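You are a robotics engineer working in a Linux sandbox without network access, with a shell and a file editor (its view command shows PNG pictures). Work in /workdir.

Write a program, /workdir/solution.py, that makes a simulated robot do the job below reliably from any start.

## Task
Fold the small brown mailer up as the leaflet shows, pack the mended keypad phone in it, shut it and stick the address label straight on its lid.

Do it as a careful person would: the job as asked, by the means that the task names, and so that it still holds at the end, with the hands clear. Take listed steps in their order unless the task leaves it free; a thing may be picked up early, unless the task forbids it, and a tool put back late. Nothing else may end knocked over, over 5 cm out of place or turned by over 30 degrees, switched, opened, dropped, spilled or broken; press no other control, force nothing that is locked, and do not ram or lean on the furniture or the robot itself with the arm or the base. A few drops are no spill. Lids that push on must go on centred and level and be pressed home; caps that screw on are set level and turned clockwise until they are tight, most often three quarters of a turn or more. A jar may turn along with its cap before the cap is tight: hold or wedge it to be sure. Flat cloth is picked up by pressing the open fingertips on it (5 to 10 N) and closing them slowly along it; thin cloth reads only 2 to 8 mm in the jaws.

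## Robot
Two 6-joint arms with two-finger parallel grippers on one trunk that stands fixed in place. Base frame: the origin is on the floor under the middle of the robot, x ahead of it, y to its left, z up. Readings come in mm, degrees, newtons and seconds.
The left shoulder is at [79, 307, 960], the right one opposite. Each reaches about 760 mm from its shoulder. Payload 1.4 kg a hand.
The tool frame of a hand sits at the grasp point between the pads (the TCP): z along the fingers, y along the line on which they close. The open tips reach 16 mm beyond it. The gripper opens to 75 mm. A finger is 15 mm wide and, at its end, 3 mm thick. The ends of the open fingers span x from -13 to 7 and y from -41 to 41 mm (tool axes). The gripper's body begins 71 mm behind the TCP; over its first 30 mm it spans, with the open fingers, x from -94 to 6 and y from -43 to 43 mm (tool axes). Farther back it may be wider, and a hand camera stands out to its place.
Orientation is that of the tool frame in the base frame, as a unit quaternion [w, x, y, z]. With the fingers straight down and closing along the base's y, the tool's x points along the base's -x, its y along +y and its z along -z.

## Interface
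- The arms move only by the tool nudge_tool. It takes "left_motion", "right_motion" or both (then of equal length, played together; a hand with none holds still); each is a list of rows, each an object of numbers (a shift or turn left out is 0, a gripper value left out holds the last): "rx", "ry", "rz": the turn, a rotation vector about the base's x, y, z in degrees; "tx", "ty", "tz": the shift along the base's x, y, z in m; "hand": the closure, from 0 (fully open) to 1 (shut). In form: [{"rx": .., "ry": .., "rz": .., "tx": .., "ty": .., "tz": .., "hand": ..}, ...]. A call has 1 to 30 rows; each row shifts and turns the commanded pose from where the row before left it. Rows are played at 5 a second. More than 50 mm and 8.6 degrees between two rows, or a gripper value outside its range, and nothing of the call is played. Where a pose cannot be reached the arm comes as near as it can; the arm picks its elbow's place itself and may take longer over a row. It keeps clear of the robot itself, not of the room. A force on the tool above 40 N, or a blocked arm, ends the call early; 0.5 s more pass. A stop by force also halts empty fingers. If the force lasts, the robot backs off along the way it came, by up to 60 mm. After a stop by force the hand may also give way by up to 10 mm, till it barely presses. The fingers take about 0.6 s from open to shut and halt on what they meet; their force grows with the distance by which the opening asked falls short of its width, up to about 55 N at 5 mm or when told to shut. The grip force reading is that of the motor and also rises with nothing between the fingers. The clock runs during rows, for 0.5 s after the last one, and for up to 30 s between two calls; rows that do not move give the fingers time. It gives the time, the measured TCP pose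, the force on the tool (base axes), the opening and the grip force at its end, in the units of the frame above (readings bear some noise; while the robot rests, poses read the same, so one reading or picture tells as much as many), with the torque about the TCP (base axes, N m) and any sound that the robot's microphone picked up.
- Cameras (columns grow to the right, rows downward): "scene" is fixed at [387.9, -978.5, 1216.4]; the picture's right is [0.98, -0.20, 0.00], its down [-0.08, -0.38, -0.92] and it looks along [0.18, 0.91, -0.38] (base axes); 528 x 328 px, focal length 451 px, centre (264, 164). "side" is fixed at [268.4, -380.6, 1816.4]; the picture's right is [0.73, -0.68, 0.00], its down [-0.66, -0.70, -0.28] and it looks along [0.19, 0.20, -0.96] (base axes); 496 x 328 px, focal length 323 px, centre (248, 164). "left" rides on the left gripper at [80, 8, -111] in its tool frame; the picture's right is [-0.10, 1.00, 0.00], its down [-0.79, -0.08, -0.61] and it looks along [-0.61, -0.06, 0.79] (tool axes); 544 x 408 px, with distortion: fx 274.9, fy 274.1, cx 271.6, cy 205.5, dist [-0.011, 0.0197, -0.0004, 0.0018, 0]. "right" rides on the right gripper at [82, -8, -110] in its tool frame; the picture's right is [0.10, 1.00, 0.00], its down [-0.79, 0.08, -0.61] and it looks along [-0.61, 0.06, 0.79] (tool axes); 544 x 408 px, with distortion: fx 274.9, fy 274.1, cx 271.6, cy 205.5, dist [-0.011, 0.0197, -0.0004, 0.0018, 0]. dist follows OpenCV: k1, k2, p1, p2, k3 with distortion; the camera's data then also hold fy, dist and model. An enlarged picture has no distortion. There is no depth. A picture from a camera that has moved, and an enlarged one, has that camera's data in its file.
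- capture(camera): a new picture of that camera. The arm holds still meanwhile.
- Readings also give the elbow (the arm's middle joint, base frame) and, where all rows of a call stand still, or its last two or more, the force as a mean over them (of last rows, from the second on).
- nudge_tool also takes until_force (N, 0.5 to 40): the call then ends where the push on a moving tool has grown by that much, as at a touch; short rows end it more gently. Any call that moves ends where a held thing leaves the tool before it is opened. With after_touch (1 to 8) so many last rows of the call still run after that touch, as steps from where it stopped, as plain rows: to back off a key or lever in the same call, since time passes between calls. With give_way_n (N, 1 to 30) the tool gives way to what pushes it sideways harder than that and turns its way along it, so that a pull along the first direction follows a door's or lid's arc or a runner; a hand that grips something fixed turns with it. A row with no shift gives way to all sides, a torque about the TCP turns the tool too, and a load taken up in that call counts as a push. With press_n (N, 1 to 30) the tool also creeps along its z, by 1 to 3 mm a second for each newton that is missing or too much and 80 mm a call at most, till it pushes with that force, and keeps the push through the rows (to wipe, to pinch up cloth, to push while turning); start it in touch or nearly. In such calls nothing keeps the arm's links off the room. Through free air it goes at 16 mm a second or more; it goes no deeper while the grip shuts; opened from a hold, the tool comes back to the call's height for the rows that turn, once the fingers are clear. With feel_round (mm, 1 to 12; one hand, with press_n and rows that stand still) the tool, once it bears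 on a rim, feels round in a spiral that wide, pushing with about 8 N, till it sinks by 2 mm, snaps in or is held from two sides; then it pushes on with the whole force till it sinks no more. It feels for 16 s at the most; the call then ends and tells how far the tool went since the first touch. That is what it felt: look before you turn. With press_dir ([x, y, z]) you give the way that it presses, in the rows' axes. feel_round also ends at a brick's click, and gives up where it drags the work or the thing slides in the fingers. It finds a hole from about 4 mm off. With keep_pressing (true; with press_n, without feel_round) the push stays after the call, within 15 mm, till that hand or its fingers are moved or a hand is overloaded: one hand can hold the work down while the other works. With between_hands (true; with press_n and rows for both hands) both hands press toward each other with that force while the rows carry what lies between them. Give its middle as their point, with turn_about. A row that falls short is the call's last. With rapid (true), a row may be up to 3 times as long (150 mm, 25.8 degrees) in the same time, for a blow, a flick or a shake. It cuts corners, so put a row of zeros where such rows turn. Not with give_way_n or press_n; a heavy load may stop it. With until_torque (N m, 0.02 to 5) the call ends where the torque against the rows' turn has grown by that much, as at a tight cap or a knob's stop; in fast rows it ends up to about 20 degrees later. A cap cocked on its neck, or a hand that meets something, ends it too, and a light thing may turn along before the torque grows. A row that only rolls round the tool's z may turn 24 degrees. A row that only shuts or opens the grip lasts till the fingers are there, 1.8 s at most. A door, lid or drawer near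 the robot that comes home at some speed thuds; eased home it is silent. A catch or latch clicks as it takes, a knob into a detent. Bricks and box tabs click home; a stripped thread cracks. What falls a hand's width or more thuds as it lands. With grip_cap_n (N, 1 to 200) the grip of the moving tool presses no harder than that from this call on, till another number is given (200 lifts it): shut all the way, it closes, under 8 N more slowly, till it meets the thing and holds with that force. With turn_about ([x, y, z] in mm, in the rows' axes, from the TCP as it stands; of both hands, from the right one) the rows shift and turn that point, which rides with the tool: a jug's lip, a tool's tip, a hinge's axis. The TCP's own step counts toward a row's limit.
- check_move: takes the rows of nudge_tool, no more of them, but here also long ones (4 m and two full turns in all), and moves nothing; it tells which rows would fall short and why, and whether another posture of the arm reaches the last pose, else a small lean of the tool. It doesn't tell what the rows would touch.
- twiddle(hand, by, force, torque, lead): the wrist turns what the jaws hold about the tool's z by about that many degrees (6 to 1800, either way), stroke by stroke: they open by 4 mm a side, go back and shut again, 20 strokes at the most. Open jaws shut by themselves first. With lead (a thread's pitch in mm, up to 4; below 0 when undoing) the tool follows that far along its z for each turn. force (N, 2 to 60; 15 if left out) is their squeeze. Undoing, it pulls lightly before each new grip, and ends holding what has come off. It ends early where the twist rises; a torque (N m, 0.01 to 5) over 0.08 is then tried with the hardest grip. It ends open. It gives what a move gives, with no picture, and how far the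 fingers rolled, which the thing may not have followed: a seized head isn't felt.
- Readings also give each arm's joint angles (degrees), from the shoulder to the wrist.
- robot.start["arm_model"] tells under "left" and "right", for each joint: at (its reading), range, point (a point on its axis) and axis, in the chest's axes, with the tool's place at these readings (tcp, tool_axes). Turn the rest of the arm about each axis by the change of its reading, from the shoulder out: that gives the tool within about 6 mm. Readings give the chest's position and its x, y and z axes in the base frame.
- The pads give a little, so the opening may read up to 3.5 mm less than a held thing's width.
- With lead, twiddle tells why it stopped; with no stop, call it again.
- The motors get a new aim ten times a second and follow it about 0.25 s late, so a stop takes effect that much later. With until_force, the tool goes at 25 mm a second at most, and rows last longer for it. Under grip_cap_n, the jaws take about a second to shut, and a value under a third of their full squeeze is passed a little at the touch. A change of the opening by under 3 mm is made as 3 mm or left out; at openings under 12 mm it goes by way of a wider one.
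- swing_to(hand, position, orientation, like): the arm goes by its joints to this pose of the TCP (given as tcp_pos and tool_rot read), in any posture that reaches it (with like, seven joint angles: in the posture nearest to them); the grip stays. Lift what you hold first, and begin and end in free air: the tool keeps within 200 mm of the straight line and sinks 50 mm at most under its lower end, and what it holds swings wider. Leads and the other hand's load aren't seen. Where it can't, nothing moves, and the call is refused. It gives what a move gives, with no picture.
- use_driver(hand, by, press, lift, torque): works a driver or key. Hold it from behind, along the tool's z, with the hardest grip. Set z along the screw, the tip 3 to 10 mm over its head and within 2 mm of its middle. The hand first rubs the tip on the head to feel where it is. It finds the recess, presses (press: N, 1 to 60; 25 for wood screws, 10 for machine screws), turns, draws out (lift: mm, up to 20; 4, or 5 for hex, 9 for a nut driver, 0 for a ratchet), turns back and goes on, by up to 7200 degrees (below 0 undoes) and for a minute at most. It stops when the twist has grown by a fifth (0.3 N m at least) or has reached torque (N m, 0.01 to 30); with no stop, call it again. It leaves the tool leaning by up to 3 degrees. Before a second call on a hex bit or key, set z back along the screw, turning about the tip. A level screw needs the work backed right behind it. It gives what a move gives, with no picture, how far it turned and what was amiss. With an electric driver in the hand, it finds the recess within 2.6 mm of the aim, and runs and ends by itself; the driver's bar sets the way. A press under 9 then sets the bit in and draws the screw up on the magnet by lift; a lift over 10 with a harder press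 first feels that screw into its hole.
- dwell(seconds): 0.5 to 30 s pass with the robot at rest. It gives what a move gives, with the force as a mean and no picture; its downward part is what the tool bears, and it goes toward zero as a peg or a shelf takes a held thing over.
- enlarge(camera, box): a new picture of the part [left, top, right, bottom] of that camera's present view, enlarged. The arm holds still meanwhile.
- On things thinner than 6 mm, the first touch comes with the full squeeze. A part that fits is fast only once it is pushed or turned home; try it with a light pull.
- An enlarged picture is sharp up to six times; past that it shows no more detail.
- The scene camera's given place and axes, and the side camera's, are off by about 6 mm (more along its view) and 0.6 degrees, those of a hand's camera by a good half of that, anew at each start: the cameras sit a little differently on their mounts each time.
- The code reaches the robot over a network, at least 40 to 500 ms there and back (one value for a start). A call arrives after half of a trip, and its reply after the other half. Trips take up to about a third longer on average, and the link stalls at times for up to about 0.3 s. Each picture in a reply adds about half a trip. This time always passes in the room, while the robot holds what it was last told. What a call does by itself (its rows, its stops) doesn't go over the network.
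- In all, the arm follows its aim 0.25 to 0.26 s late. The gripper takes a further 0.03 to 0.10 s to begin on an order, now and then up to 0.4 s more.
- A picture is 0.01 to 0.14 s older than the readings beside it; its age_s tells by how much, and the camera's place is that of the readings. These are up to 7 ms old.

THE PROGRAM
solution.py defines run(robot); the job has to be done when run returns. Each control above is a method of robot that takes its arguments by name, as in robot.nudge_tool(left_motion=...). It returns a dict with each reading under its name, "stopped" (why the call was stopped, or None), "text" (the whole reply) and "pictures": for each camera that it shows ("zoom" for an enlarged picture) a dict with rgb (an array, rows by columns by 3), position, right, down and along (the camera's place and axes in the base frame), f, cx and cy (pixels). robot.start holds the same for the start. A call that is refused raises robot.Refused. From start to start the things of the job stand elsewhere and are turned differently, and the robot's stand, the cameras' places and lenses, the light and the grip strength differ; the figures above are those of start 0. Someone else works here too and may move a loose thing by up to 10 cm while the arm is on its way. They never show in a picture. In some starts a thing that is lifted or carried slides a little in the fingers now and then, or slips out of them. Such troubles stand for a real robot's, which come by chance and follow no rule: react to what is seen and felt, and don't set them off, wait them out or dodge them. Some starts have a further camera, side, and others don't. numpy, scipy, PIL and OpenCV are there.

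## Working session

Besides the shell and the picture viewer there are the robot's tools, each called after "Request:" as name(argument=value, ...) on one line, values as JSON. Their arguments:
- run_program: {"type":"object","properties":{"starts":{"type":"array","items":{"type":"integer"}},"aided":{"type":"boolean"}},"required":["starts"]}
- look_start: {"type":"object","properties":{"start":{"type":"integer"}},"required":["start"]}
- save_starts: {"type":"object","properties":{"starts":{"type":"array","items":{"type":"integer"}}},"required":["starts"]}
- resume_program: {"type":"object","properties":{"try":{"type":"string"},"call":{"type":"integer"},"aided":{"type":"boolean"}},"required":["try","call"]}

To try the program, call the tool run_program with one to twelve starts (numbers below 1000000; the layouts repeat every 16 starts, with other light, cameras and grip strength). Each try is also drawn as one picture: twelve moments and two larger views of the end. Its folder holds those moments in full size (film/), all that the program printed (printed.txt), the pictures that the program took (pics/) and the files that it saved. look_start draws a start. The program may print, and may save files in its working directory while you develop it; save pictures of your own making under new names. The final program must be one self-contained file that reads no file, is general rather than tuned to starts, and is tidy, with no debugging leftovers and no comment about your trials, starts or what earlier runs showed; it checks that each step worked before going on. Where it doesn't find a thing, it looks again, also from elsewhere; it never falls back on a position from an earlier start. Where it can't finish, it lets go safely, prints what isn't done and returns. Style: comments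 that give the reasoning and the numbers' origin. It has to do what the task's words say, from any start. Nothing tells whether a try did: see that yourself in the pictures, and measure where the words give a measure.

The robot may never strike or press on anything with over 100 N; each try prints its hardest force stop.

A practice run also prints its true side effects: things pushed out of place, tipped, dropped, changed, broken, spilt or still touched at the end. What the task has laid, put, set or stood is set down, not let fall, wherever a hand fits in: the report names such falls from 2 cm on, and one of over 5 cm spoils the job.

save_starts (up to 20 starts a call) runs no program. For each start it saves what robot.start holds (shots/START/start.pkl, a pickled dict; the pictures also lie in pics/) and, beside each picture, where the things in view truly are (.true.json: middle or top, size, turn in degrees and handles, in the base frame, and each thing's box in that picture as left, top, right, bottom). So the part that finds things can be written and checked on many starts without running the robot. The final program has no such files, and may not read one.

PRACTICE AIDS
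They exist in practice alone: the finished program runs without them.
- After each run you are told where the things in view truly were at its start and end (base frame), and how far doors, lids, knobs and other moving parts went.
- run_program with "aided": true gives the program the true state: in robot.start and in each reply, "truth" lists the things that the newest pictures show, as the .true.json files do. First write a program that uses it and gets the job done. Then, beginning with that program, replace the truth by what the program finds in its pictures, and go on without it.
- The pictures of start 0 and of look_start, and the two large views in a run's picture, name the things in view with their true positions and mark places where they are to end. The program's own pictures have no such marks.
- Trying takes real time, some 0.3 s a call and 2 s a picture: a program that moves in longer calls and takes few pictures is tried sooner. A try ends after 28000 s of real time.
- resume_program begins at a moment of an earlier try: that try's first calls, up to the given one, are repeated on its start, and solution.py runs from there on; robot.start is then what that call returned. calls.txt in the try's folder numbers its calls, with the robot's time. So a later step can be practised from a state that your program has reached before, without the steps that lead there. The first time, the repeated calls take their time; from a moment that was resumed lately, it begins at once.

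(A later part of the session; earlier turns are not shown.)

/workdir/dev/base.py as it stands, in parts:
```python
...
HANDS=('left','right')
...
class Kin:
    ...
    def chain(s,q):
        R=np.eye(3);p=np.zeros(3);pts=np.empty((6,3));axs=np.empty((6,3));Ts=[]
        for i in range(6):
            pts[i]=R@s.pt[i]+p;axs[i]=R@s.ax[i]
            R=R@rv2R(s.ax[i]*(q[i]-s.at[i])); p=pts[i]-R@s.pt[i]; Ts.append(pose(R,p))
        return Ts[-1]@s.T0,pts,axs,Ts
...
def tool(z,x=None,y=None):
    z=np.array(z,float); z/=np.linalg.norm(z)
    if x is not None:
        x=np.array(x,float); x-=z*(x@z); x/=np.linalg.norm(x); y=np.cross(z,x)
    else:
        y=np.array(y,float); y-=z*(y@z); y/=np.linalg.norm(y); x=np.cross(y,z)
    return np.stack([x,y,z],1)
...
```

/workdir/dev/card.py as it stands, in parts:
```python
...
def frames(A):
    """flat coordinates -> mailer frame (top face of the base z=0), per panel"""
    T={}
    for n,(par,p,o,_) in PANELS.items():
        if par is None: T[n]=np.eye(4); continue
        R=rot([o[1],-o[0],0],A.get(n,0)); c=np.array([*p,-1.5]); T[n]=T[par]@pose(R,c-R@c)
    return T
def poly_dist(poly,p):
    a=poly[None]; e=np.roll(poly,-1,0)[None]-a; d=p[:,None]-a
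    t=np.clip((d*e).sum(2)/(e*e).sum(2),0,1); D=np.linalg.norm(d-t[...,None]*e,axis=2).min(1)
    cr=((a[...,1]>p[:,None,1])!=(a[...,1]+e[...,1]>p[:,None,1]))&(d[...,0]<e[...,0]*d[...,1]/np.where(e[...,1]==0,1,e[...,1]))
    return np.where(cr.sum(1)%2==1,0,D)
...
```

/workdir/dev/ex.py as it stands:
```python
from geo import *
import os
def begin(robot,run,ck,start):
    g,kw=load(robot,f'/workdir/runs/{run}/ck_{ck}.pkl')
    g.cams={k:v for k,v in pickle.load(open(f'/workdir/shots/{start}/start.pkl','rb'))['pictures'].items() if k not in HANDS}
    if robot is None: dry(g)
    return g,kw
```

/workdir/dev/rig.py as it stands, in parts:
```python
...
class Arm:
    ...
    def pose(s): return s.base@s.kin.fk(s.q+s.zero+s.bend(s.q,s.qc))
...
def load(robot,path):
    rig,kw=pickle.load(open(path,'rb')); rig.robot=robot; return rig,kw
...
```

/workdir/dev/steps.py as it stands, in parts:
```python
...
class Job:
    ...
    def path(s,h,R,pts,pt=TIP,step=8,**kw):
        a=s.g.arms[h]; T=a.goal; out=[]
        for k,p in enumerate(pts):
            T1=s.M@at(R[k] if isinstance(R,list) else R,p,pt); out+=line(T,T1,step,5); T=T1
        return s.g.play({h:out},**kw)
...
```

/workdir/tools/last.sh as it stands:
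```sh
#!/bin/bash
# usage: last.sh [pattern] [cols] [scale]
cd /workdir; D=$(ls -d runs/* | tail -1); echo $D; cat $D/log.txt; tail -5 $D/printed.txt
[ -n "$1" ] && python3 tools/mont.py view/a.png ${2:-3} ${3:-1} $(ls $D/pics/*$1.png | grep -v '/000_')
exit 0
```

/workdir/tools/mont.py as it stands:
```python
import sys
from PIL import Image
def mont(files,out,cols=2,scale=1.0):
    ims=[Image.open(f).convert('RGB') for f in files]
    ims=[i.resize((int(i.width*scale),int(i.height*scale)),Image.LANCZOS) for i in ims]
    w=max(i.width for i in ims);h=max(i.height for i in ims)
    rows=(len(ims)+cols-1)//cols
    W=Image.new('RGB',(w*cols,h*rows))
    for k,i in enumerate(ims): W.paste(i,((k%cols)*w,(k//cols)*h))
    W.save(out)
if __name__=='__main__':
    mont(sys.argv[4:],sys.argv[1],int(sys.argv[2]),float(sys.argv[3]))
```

Request:
resume_program(try="019_start10", call=43, aided=true)

```text
start 10: the program ran to its end; ended at 112 s after 34 calls; force stops 0; side effects: post box is still touched; picture: runs/020_start10/film.png
truly, at the start (base frame, mm): small brown mailer middle [401.0, 29.0, 741.0], turned -82.0 degrees; mended keypad phone middle [525.0, 246.0, 748.0], turned -43.0 degrees; small brown mailer inside top [405.0, 29.0, 743.0], turned -82.0 degrees; address label middle [524.0, -251.0, 815.0], turned -97.0 degrees; small brown mailer left inner wall middle [376.0, 199.0, 741.0], turned to 0.0 degrees (shut 90.0, open 0.0); small brown mailer left wall top middle [380.0, 172.0, 741.0], turned to 0.0 degrees (shut 90.0, open 0.0); label feeder middle [562.0, -256.0, 777.0], turned -97.0 degrees; small brown mailer left front ear middle [309.0, 130.0, 741.0], turned to -0.0 degrees (shut 90.0, open 0.0); small brown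 mailer left outer wall middle [384.0, 145.0, 741.0], turned to 0.0 degrees (shut 90.0, open 0.0); small brown mailer right inner wall middle [425.0, -141.0, 741.0], turned to 0.0 degrees (shut 90.0, open 0.0); small brown mailer right front ear middle [341.0, -94.0, 741.0], turned to -0.0 degrees (shut 90.0, open 0.0); small brown mailer right wall top middle [421.0, -115.0, 741.0], turned to 0.0 degrees (shut 90.0, open 0.0); small brown mailer left back ear middle [461.0, 151.0, 741.0], turned to 0.0 degrees (shut 90.0, open 0.0)
truly, at the end (base frame, mm): small brown mailer middle [386.0, 17.0, 741.0], turned -92.0 degrees; mended keypad phone middle [531.0, 221.0, 748.0], turned -43.0 degrees; small brown mailer inside top [390.0, 17.0, 743.0], turned -92.0 degrees; address label middle [524.0, -251.0, 815.0], turned -97.0 degrees; small brown mailer front wall middle [309.0, 19.0, 742.0], turned to 0.0 degrees (shut 90.0, open 0.0); small brown mailer right outer wall middle [383.0, -101.0, 742.0], turned to 0.1 degrees (shut 90.0, open 0.0); small brown mailer back wall middle [464.0, 15.0, 745.0], turned to 7.6 degrees (shut 90.0, open 0.0); small brown mailer right front ear middle [306.0, -94.0, 742.0], turned to 0.0 degrees (shut 90.0, open 0.0); small brown mailer right wall top middle [382.0, -128.0, 742.0], turned to 0.1 degrees (shut 90.0, open 0.0); small brown mailer left wall top middle [391.0, 162.0, 742.0], turned to 0.1 degrees (shut 90.0, open 0.0); small brown mailer left inner wall middle [391.0, 188.0, 742.0], turned to -0.0 degrees (shut 90.0, open 0.0); small brown mailer left back ear middle [466.0, 128.0, 745.0], turned to 0.1 degrees (shut 90.0, open 0.0); small brown mailer left outer wall middle [390.0, 134.0, 742.0], turned to 0.0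 degrees (shut 90.0, open 0.0); small brown mailer right back ear middle [460.0, -99.0, 744.0], turned to 0.0 degrees (shut 90.0, open 0.0); small brown mailer right inner wall middle [381.0, -155.0, 742.0], turned to -0.0 degrees (shut 90.0, open 0.0); small brown mailer left lid wing middle [543.0, 108.0, 764.0], turned to 37.1 degrees (shut 90.0, open 0.0)
truly, parts that move: small brown mailer left inner wall turns from 90 (shut) to 0 (open) degrees: 0 at the start, 0 to 0 on the way, -0 at the end; small brown mailer left wall top turns from 90 (shut) to 0 (open) degrees: 0 at the start, 0 to 0.1 on the way, 0.1 at the end; small brown mailer left front ear turns from 90 (shut) to 0 (open) degrees: -0 at the start, -0 to -0 on the way, 0 at the end; small brown mailer left outer wall turns from 90 (shut) to 0 (open) degrees: 0 at the start, 0 to 0 on the way, 0 at the end; small brown mailer right inner wall turns from 90 (shut) to 0 (open) degrees: 0 at the start, 0 to 0 on the way, -0 at the end; small brown mailer right front ear turns from 90 (shut) to 0 (open) degrees: -0 at the start, -0 to -0 on the way, 0 at the end; small brown mailer right wall top turns from 90 (shut) to 0 (open) degrees: 0 at the start, 0 to 0.1 on the way, 0.1 at the end; small brown mailer left back ear turns from 90 (shut) to 0 (open) degrees: 0 at the start, 0 to 0.1 on the way, 0.1 at the end
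```

View /workdir/start0/pics/000_side.png

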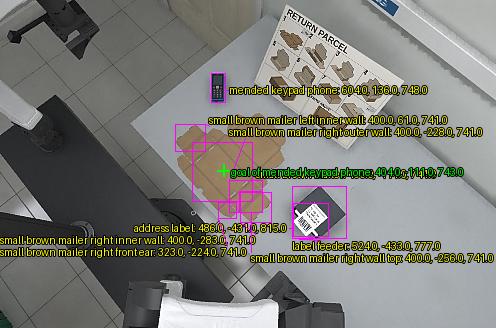

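```bash
cd /workdir && tools/last.sh zoom 3 1
```

```text
runs/020_start10
  down inner [ 2.4 67.6  1.8] outer [ 2.8 -7.3 -1. ] w 75.0 [-0.3 -0.9  9.9] 0.1
  closed inner [ 2.6 64.2  1.2] outer [ 2.9 -3.5 -1.3] w 67.8 [ 1.8  0.2 13.9] 4.2
  tilt inner [ 4.2 41.8 -1. ] outer [ 4.1  6.6 18. ] w 40.0 [-0.9  3.2 22.3] 6.5
   [wing #53] ([382.0, 19.0, 742.0], -89.0, 0) Lwing=19 | seen 12
== checkpoint wing call 53 t 80.0
hold right [29.  -3.7 -3.9] [-7.3 -3.2 21.2]
down [-130.6  165.9    5.8] [-1.3  1.9  5. ]
in [-109.7  167.9    6.1] [ 8.3  3.  -1. ]
   [in #62] ([382.0, 19.0, 741.0], -89.0, 0) Lwing=21 | seen 12
 at [-96.4 163.8  33.2] want [-84.  155.8  42. ] [10.4  2.7 -3.8]
   [ #65] ([384.0, 18.0, 741.0], -90.0, 0) Lwing=35 back=8 lid=5 | seen 12
 at [-91.1 141.4  71.7] want [-75.  125.3  77.2] [ 8.1  3.2 -2.8]
   [ #68] ([386.0, 17.0, 741.0], -91.0, 0) Lwing=58 back=26 lid=10 | seen 12
 at [-73.3  72.9  87.7] want [-75.   71.2  86.4] [ 5.6  0.  -2.1]
   [ #71] ([386.0, 17.0, 741.0], -92.0, 0) Lwing=37 back=7 | seen 12
 at [-77.4  36.1  35.4] want [-78.   34.5  33. ] [ 4.7 -0.1 -1.5]
   [ #74] ([386.0, 17.0, 741.0], -92.0, 0) back=7 | seen 12
 at [-157.    75.4   79. ] want [-160.    72.8   77.9] [-1.5 -0.2 -2.8]
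   [off #77] ([386.0, 17.0, 741.0], -92.0, 0) Lwing=37 back=7 | seen 12
== checkpoint back call 77 t 112.0
```

View /workdir/view/a.png

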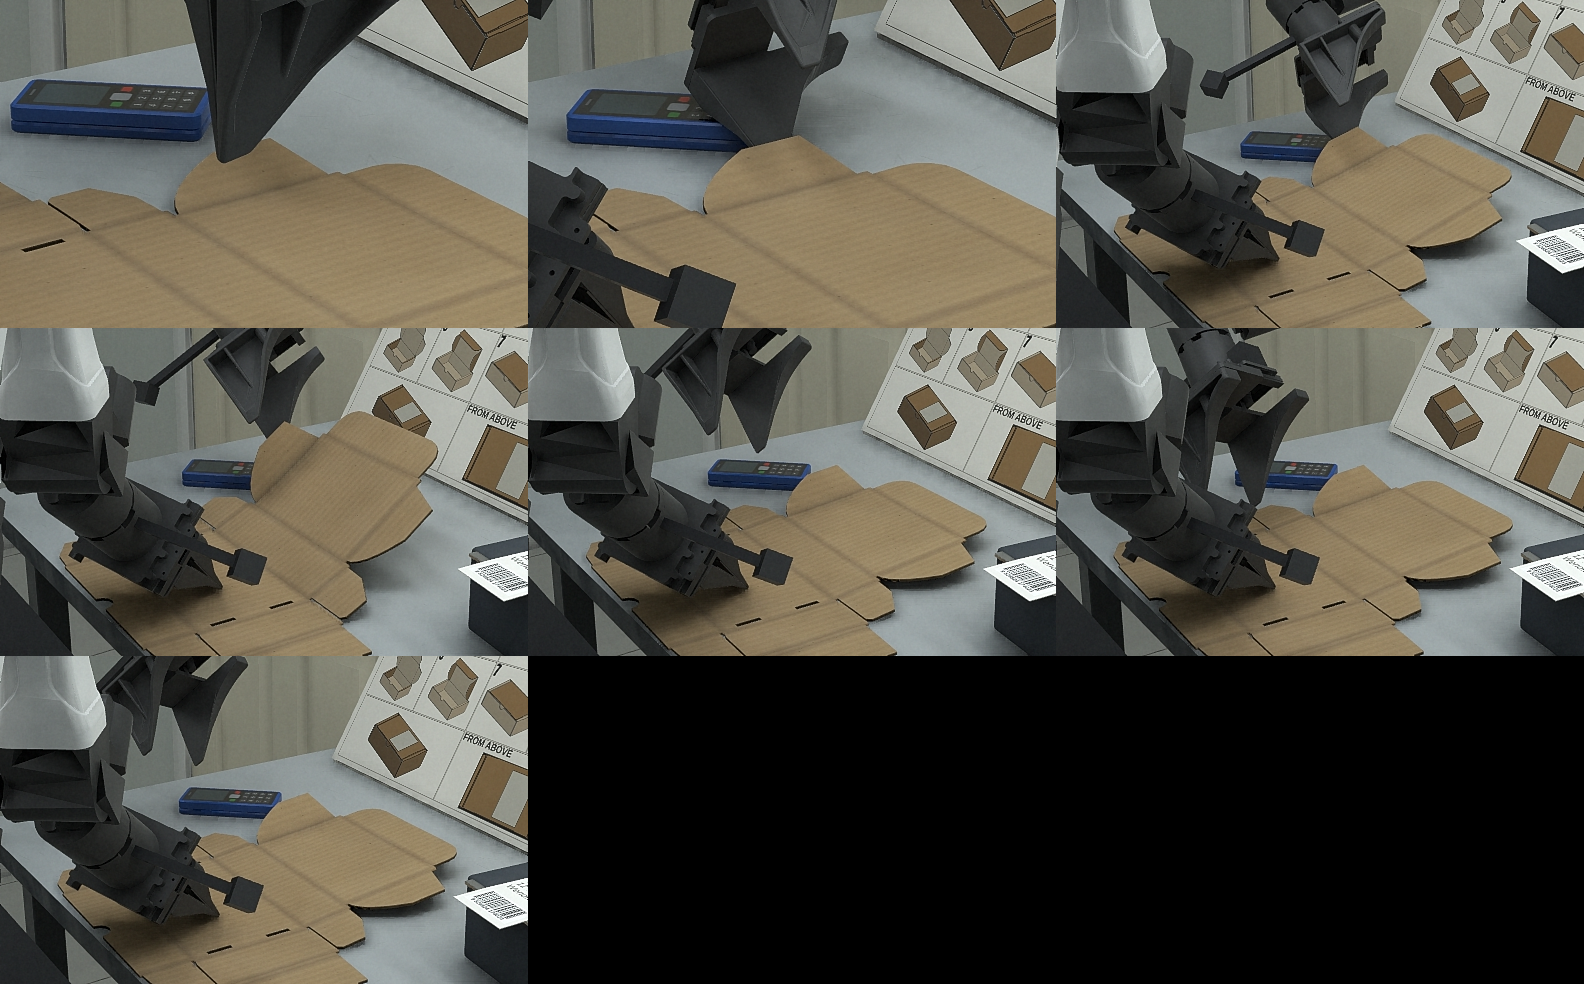

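```bash
cd /workdir && cat tools/layouts.py && python3 - <<'E'
import json,glob
for s in range(16):
    fs=glob.glob(f'shots/{s}/pics/*.true.json'); D={}
    for f in fs:
        j=json.load(open(f))
        for t in (j if isinstance(j,list) else j.get('things',j)):
            if isinstance(t,dict) and 'centre' in t: D[t['name']]=t
    print(s,[f.split('_')[-1][:-10] for f in fs],*[(n[:6],[int(v) for v in D[n]['centre'][:2]],int(D[n].get('yaw',0))) for n in ('small brown mailer','mended keypad phone','label feeder') if n in D])
E
python3 tools/layouts.py; ls view; cat runs/019_start10/*.py 2>/dev/null | head -30; ls runs/019_start10
```

```text
import sys,json; sys.path.insert(0,'/workdir/dev')
from geo import *
from PIL import Image
tiles=[]
for S in range(16):
    st=pickle.load(open(f'shots/{S}/start.pkl','rb')); cam='side' if 'side' in st['pictures'] else 'scene'; c=st['pictures'][cam]
    k=2.5; xs=np.arange(900,150,-k); ys=np.arange(500,-500,-k); P=np.stack(np.broadcast_arrays(xs[:,None],ys[None],742.),-1)
    uv,z=project(c,campose(c),P); im=cv2.remap(c['rgb'],uv[...,0].astype('f4'),uv[...,1].astype('f4'),cv2.INTER_LINEAR)
    px=lambda p:(int((500-p[1])/k),int((900-p[0])/k))
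    for x in (300,400,500,600,700): cv2.line(im,px((x,500)),px((x,470)),(255,0,0),1)
    M=pose(rot([0,0,1],-90),[380,0,743]); cv2.polylines(im,[np.array([px(p) for p in app(M,np.c_[OUT,0*OUT[:,0]])])],True,(0,255,0),1)
    cv2.putText(im,f'{S} {cam}',(5,20),0,.6,(255,255,0),2); tiles.append(im)
Image.fromarray(np.vstack([np.hstack(tiles[4*i:4*i+4]) for i in range(4)])).save('view/a.png')
0 ['side', 'scene', 'right', 'left'] ('small ', [400, -111], -90) ('mended', [604, 136], -133) ('label ', [524, -433], -94)
1 ['side', 'scene', 'right', 'left'] ('small ', [451, -70], -163) ('mended', [386, 217], 10)
2 ['side', 'scene', 'right', 'left'] ('small ', [384, 17], 117) ('mended', [402, 243], -157)
3 ['side', 'scene', 'right', 'left'] ('small ', [346, -104], 108) ('mended', [341, 186], 172) ('label ', [427, -372], -98)
4 ['side', 'scene', 'right', 'left'] ('small ', [448, 98], -96) ('mended', [606, 297], 140) ('label ', [529, -270], -121)
5 ['side', 'scene', 'right', 'left'] ('small ', [496, -34], -54) ('mended', [360, 221], 146) ('label ', [516, -370], -72)
6 ['side', 'scene', 'right', 'left'] ('small ', [478, 52], -86) ('mended', [536, 269], -13)
7 ['side', 'scene', 'right', 'left'] ('small ', [355, 56], 58) ('mended', [546, 286], -52) ('label ', [344, -288], -115)
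8 ['side', 'scene', 'right', 'left'] ('small ', [485, 104], -99) ('mended', [435, 325], -157) ('label ', [506, -295], -109)
9 ['side', 'scene', 'right', 'left'] ('small ', [444, 127], -108) ('mended', [413, 360], -151) ('label ', [420, -181], -95)
10 ['side', 'scene', 'right', 'left'] ('small ', [401, 29], -82) ('mended', [525, 246], -43) ('label ', [562, -256], -97)
11 ['side', 'scene', 'right', 'left'] ('small ', [429, 67], -172) ('mended', [463, 317], 137) ('label ', [594, -230], -70)
12 ['side', 'scene', 'right', 'left'] ('small ', [448, 25], -177) ('mended', [474, 295], 178) ('label ', [641, -264], -76)
13 ['side', 'scene', 'right', 'left'] ('small ', [326, -14], -102) ('mended', [455, 284], 11) ('label ', [510, -262], -106)
14 ['side', 'scene', 'right', 'left'] ('small ', [373, -74], -81) ('mended', [382, 185], -24)
15 ['side', 'scene', 'right', 'left'] ('small ', [423, 124], -49) ('mended', [396, 320], 30) ('label ', [496, -236], -91)
a.png
all_scene.png
all_side.png
b.png
blank_rect.npy
pnp.pkl
import sys; sys.path.insert(0,'/workdir/dev')
from steps import *
def run(robot):
    g,kw=begin(robot,'006_start10','cal',10); j=Job(g,kw['M'])
    j.drag2(pose(rot(Z,-92),[375,20,743])); j.park('left'); j.park('right'); j.look('dragged',half=0)
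    if robot: save(g,'canon',M=j.M)
    j.wing_pinch(-1); j.look('wing',(-80,150,20),35)
    if robot: save(g,'wing',M=j.M)
    j.back_wall(-1)
    if robot: save(g,'back',M=j.M)
calls.txt
ck_back.pkl
ck_canon.pkl
ck_wing.pkl
film
film.png
log.txt
pics
printed.txt
solution.py
```

View /workdir/view/a.png

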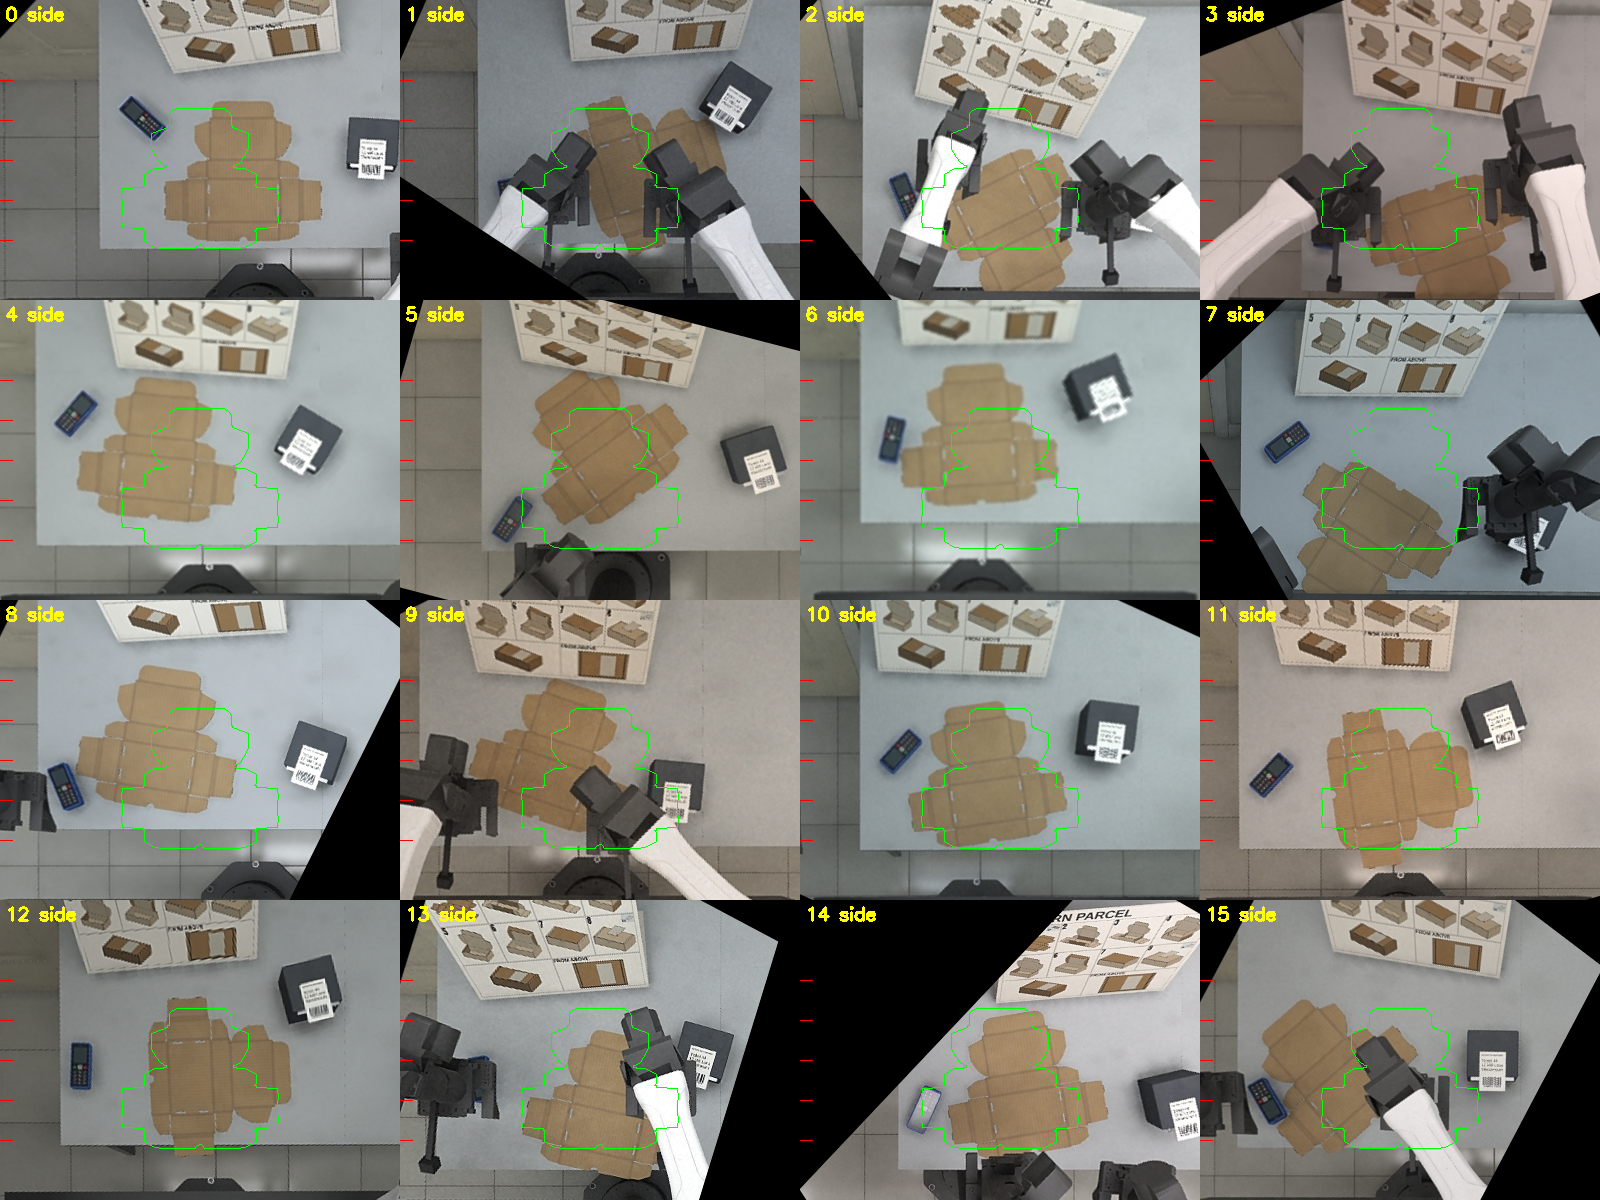

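```bash
cd /workdir && python3 - <<'E'
import sys; sys.path.insert(0,'dev')
from base import *
np.set_printoptions(precision=3,suppress=True)
for S in (10,3):
  st=pickle.load(open(f'shots/{S}/start.pkl','rb'))
  for h in HANDS[:1+(S==10)]:
    k=Kin(st['arm_model'][h]); T,pts,axs,_=k.chain(np.zeros(6)); print(S,h,'\n',np.c_[pts,axs,np.degrees(k.lim)],'\n',T[:3],st['chest position'])
E
```

```text
10 left 
 [[  60.     300.     919.1      0.       0.      -1.    -148.     173.   ]
 [  80.006  299.999  960.       0.       1.       0.     -88.     118.   ]
 [  79.996  300.015 1224.05     0.       1.       0.       2.     175.   ]
 [  20.089  299.951 1469.034    0.       1.       0.     -88.      88.   ]
 [ -19.432  299.972 1543.063   -1.       0.       0.       2.     178.   ]
 [  20.052  264.682 1543.067    0.       1.       0.    -118.     118.   ]] 
 [[   1.      -0.      -0.      64.014]
 [  -0.      -0.      -1.     133.674]
 [   0.       1.      -0.    1543.088]] [-0.2, 0.0, 960.1]
10 right 
 [[  60.    -300.     919.1      0.       0.       1.    -148.     173.   ]
 [  79.981 -299.945  960.       0.       1.       0.     -88.     118.   ]
 [  80.026 -299.98  1223.995    0.       1.       0.       2.     175.   ]
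 [  20.039 -299.969 1468.924    0.       1.       0.     -88.      88.   ]
 [ -19.471 -299.966 1542.872    1.      -0.      -0.       2.     178.   ]
 [  19.991 -264.601 1542.856    0.       1.       0.    -118.     118.   ]] 
 [[   1.      -0.       0.      63.989]
 [  -0.       0.       1.    -133.637]
 [  -0.      -1.       0.    1542.884]] [-0.2, 0.0, 960.1]
3 left 
 [[  60.     300.     919.1      0.       0.      -1.    -148.     173.   ]
 [  80.014  299.962  960.       0.       1.       0.     -88.     118.   ]
 [  80.017  300.019 1223.953    0.       1.      -0.       2.     175.   ]
 [  19.951  299.987 1468.985    0.       1.      -0.     -88.      88.   ]
 [ -19.5    300.053 1542.974   -1.       0.      -0.       2.     178.   ]
 [  19.949  264.733 1542.914    0.       1.      -0.    -118.     118.   ]] 
 [[   1.      -0.      -0.      63.923]
 [  -0.      -0.      -1.     133.715]
 [   0.       1.      -0.    1542.935]] [0.1, -0.0, 960.0]
```

```bash
cd /workdir && cat > dev/plan.py <<'E'
from ex import *
Z=np.array([0,0,1.])
def shift(T,d): return pose(T[:3,:3],T[:3,3]+d)
def poses(R,p,pt):
    R=np.asarray(R); p=np.asarray(p,float)-(R@np.asarray(pt,float)[...,None])[...,0]
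    T=np.zeros(p.shape[:-1]+(4,4)); T[...,:3,:3]=R; T[...,:3,3]=p; T[...,3,3]=1; return T
FRONT=tool([0,0,-1],x=[0,-1,0])
def hand_rot(side,lbs):
    lbs=np.asarray(lbs,float); e=lbs.reshape(-1,3)[:,[1,0,2]]*[1,side,side]
    return (Rot.from_euler('XYZ',e,degrees=True).as_matrix()@FRONT).reshape(lbs.shape[:-1]+(3,3))
WRIST=np.array([-44,0,-166.3])
def ik_many(a,T):
    """joint angles, margin to the limits in degrees, and the points of elbow and J4"""
    s=a.side; R=T[...,:3,:3]; W=R@WRIST+T[...,:3,3]-[60,300*s,960]
    phi=np.arctan2(W[...,1],W[...,0]); u=np.stack([np.cos(phi),np.sin(phi),0*phi],-1); v=np.cross(Z,u)
    z=R[...,2]; x=R[...,0]; q5=np.arccos(np.clip(-s*(z*v).sum(-1),-1,1)); p=np.arctan2((z*u).sum(-1),z[...,2])%(2*np.pi)
    n=u*np.cos(p)[...,None]-Z*np.sin(p)[...,None]; e=u*np.sin(p)[...,None]+Z*np.cos(p)[...,None]
    q6=np.arctan2(-(x*np.cross(-s*z,n)*-1).sum(-1),(x*n).sum(-1))
    J4=W-74*e; r=(J4*u).sum(-1)-20; h=J4[...,2]; c=(r*r+h*h-264**2-252.2**2)/(2*264*252.2); b=np.arccos(np.clip(c,-1,1))
    q2=np.arctan2(r,h)-np.arctan2(252.2*np.sin(b),264+252.2*np.cos(b)); q3=b+13.76*RAD
    q=np.stack([-s*phi,q2,q3,p-q2-q3,q5,q6],-1)
    m=np.minimum(q-a.kin.lim[:,0],a.kin.lim[:,1]-q).min(-1)/RAD; m=np.minimum(m,(516.2-np.hypot(r,h))/2)
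    O=np.array([60,300*s,960.]); elbow=O+u*(20+264*np.sin(q2))[...,None]+Z*264*np.cos(q2)[...,None]
    return q,m,elbow,J4+O,W+O,n
def _hand():
    S=[]
    for sy in (-1,1):
        for z in (13,5,-5,-17,-30,-44,-60):
            th=3+(16-z)*0.2; x0=-13-max(0,4-z)*1.05 if z<10 else -5
            for x in np.linspace(6-th/2,x0+th/2,int(max(2,(6-x0)/max(th,8)+1))): S.append([x,sy*th/2,z,th/2+1,sy,0 if z>-10 else 3])
    for x in (-80,-56,-32,-8):
        for y in (-30,-10,10,30): S.append([x,y,-85,15,0,6])
    for z in (-110,-135,-160,-185): S.append([-44,0,z,31,0,10])
    for x in (0,20,40,60): S.append([x,0,-113,7,0,12])
    S.append([88,0,-120,22,0,8])
    return np.array(S)
HAND=_hand(); FINGER=np.r_[HAND[:,4]!=0,[False]*8]; RADII=np.r_[HAND[:,3],33,33,42,40,40,40,40,40]; NEED=np.r_[HAND[:,5],[12]*8]
def shape(a,T,w):
    q,m,elbow,J4,W,n=ik_many(a,T); L=HAND[:,:3]+np.asarray(w,float)[...,None,None]/2*HAND[:,4:5]*[0,1,0]
    P=L@np.swapaxes(T[...,:3,:3],-1,-2)+T[...,None,:3,3]
    arm=[W-n*45,W-n*70]+[J4+(elbow-J4)*t for t in (0,.2,.4,.6,.8,1)]
    return np.concatenate([P,np.stack(arm,-2)],-2),m
def _field(poly):
    lo=poly.min(0)-70; n=np.ceil(poly.max(0)+70-lo).astype(int)
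    G=np.stack(np.meshgrid(np.arange(n[0]),np.arange(n[1]),indexing='ij'),-1).reshape(-1,2)+lo
    return lo,poly_dist(poly,G).reshape(n).astype(np.float32)
FIELD={n:_field(p[3]) for n,p in PANELS.items()}
def panel_gap(P,F,n):
    p=app(inv(F),P); lo,D=FIELD[n]; ij=np.clip(np.rint(p[...,:2]-lo).astype(int),0,np.array(D.shape)-1)
    return np.hypot(D[ij[...,0],ij[...,1]],np.maximum(np.abs(p[...,2]+1.5)-1.5,0))
def box_gap(P,B,half): return np.linalg.norm(np.maximum(np.abs(app(inv(B),P))-half,0),axis=-1)
class World:
    def __init__(s,M): s.M=M; s.A={}; s.boxes={'trunk':(pose(None,[0,0,426]),np.array([168,900,426]))}
    def room(s,a,T,w,states,touch=(),other=None,why=False):
        """T: [N,K] poses in the base frame; spare clearance per candidate"""
        P,m=shape(a,T,w); r=RADII+NEED; out={'reach':(m-6).min(-1)*1.5}
        for n,(B,half) in s.boxes.items(): out[n]=(box_gap(P,B,half)-r-4).min((-1,-2))
        out['table']=(P[...,2]-TABLE-r)[...,NEED>0].min((-1,-2))
        for k,A in enumerate(states):
            for n,F in frames(A).items():
                if abs(F[2,2]-1)<1e-3 and abs(F[2,3])<3: continue
                d=panel_gap(P[:,k%P.shape[1]],s.M@F,n)-r
                d=(d[:,~FINGER] if n in touch else np.where(NEED==0,d+8,d)).min(-1); out[n]=np.minimum(out.get(n,99),d)
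        if other is not None:
            tree=other; out['other']=np.min([t.query(P[...,::1,:],distance_upper_bound=150)[0]-rr-RADII-14 for t,rr in tree],0).min((-1,-2))
        if why: return {k:int(min(v[0],99)) for k,v in sorted(out.items(),key=lambda kv:kv[1][0])[:3]}
        return np.min(list(out.values()),0)
    def best(s,a,make,like,span,w,states,touch=(),other=None,tag='',enough=10,pull=6):
        like=np.array(like,float); span=np.array(span,float); rng=np.random.default_rng(0); X=like[None]; V=np.array([-1e9]); U=rng.uniform(-1,1,(200,len(like))); U[0]=0; keep=U[:0]
        for it in range(5):
            U=np.vstack([keep,U]); V=np.minimum(s.room(a,s.M@make(like+U*span),w,states,touch,other),enough)-pull*np.sqrt((U**2).mean(1))
            o=np.argsort(-V)[:10]; keep=U[o]
            if V[o[0]]>=enough: break
            U=np.clip(np.repeat(keep,8,0)+rng.normal(0,.25*.7**it,(80,len(like))),-1,1)*(span>0)
        x=like+keep[0]*span; T=s.M@make(x[None]); y=s.room(a,T,w,states,touch,other,True)
        log('  plan',tag,a.name,np.rint(x).astype(int),y); s.spare=min(y.values())
        return T[0],x
from scipy.spatial import cKDTree
def cloud(a,T,w):
    P=shape(a,np.asarray(T),w)[0].reshape(-1,len(RADII),3)
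    return [(cKDTree(P[:,(RADII>lo)&(RADII<=hi)].reshape(-1,3)),hi) for lo,hi in ((0,5),(5,10),(10,15),(15,22),(22,33),(33,42))]
E
python3 - <<'E'
import sys,time; sys.path.insert(0,'/workdir/dev')
from plan import *
g,kw=begin(None,'019_start10','canon',10)
rng=np.random.default_rng(1)
for a in g.arms.values():
    for _ in range(3):
        q=np.radians([-30*a.side,20,100,50,90,0])+rng.uniform(-.6,.6,6); T=a.kin.fk(q); o=ik_many(a,T); pts=a.kin.chain(q)[1]
        print((o[0]-q)/RAD,o[2]-pts[2],o[3]-pts[3], o[4]-o[5]*39.5-pts[4])
w=World(kw['M']); t=time.time()
T=w.M@poses(hand_rot(1,rng.uniform(-30,30,(200,6,3))),[0,0,20],TIP); c=cloud(g.left,[g.left.goal],0)
print(w.room(g.right,T,0,[{'back':90,'front':80}]*6).max(),time.time()-t); t=time.time()
print(w.room(g.right,T,0,[{'back':90,'front':80}]*6,other=c).max(),time.time()-t,len(RADII))
E
```

```text
[ 0.  0. -0. -0. -0.  0.] [ 0.  -0.  -0.1] [ 0.   0.1 -0.1] [ 0.  0. -0.]
[ 0.  0. -0.  0. -0.  0.] [ 0.  -0.  -0.1] [0.  0.1 0. ] [0. 0. 0.]
[ 0.  0. -0.  0. -0.  0.] [ 0.   0.  -0.1] [ 0.   0.1 -0. ] [0. 0. 0.]
[-0.  0. -0.  0.  0. -0.] [-0. -0.  0.] [ 0. -0.  0.] [ 0. -0. -0.]
[ 0.  0. -0.  0.  0.  0.] [ 0. -0.  0.] [0. 0. 0.] [ 0.  0. -0.]
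[-0.  0. -0.  0.  0. -0.] [ 0. -0.  0.] [0. 0. 0.] [ 0.  0. -0.]
-22.66452436493131 0.06827092170715332
-22.66452436493131 0.20006084442138672 91
```

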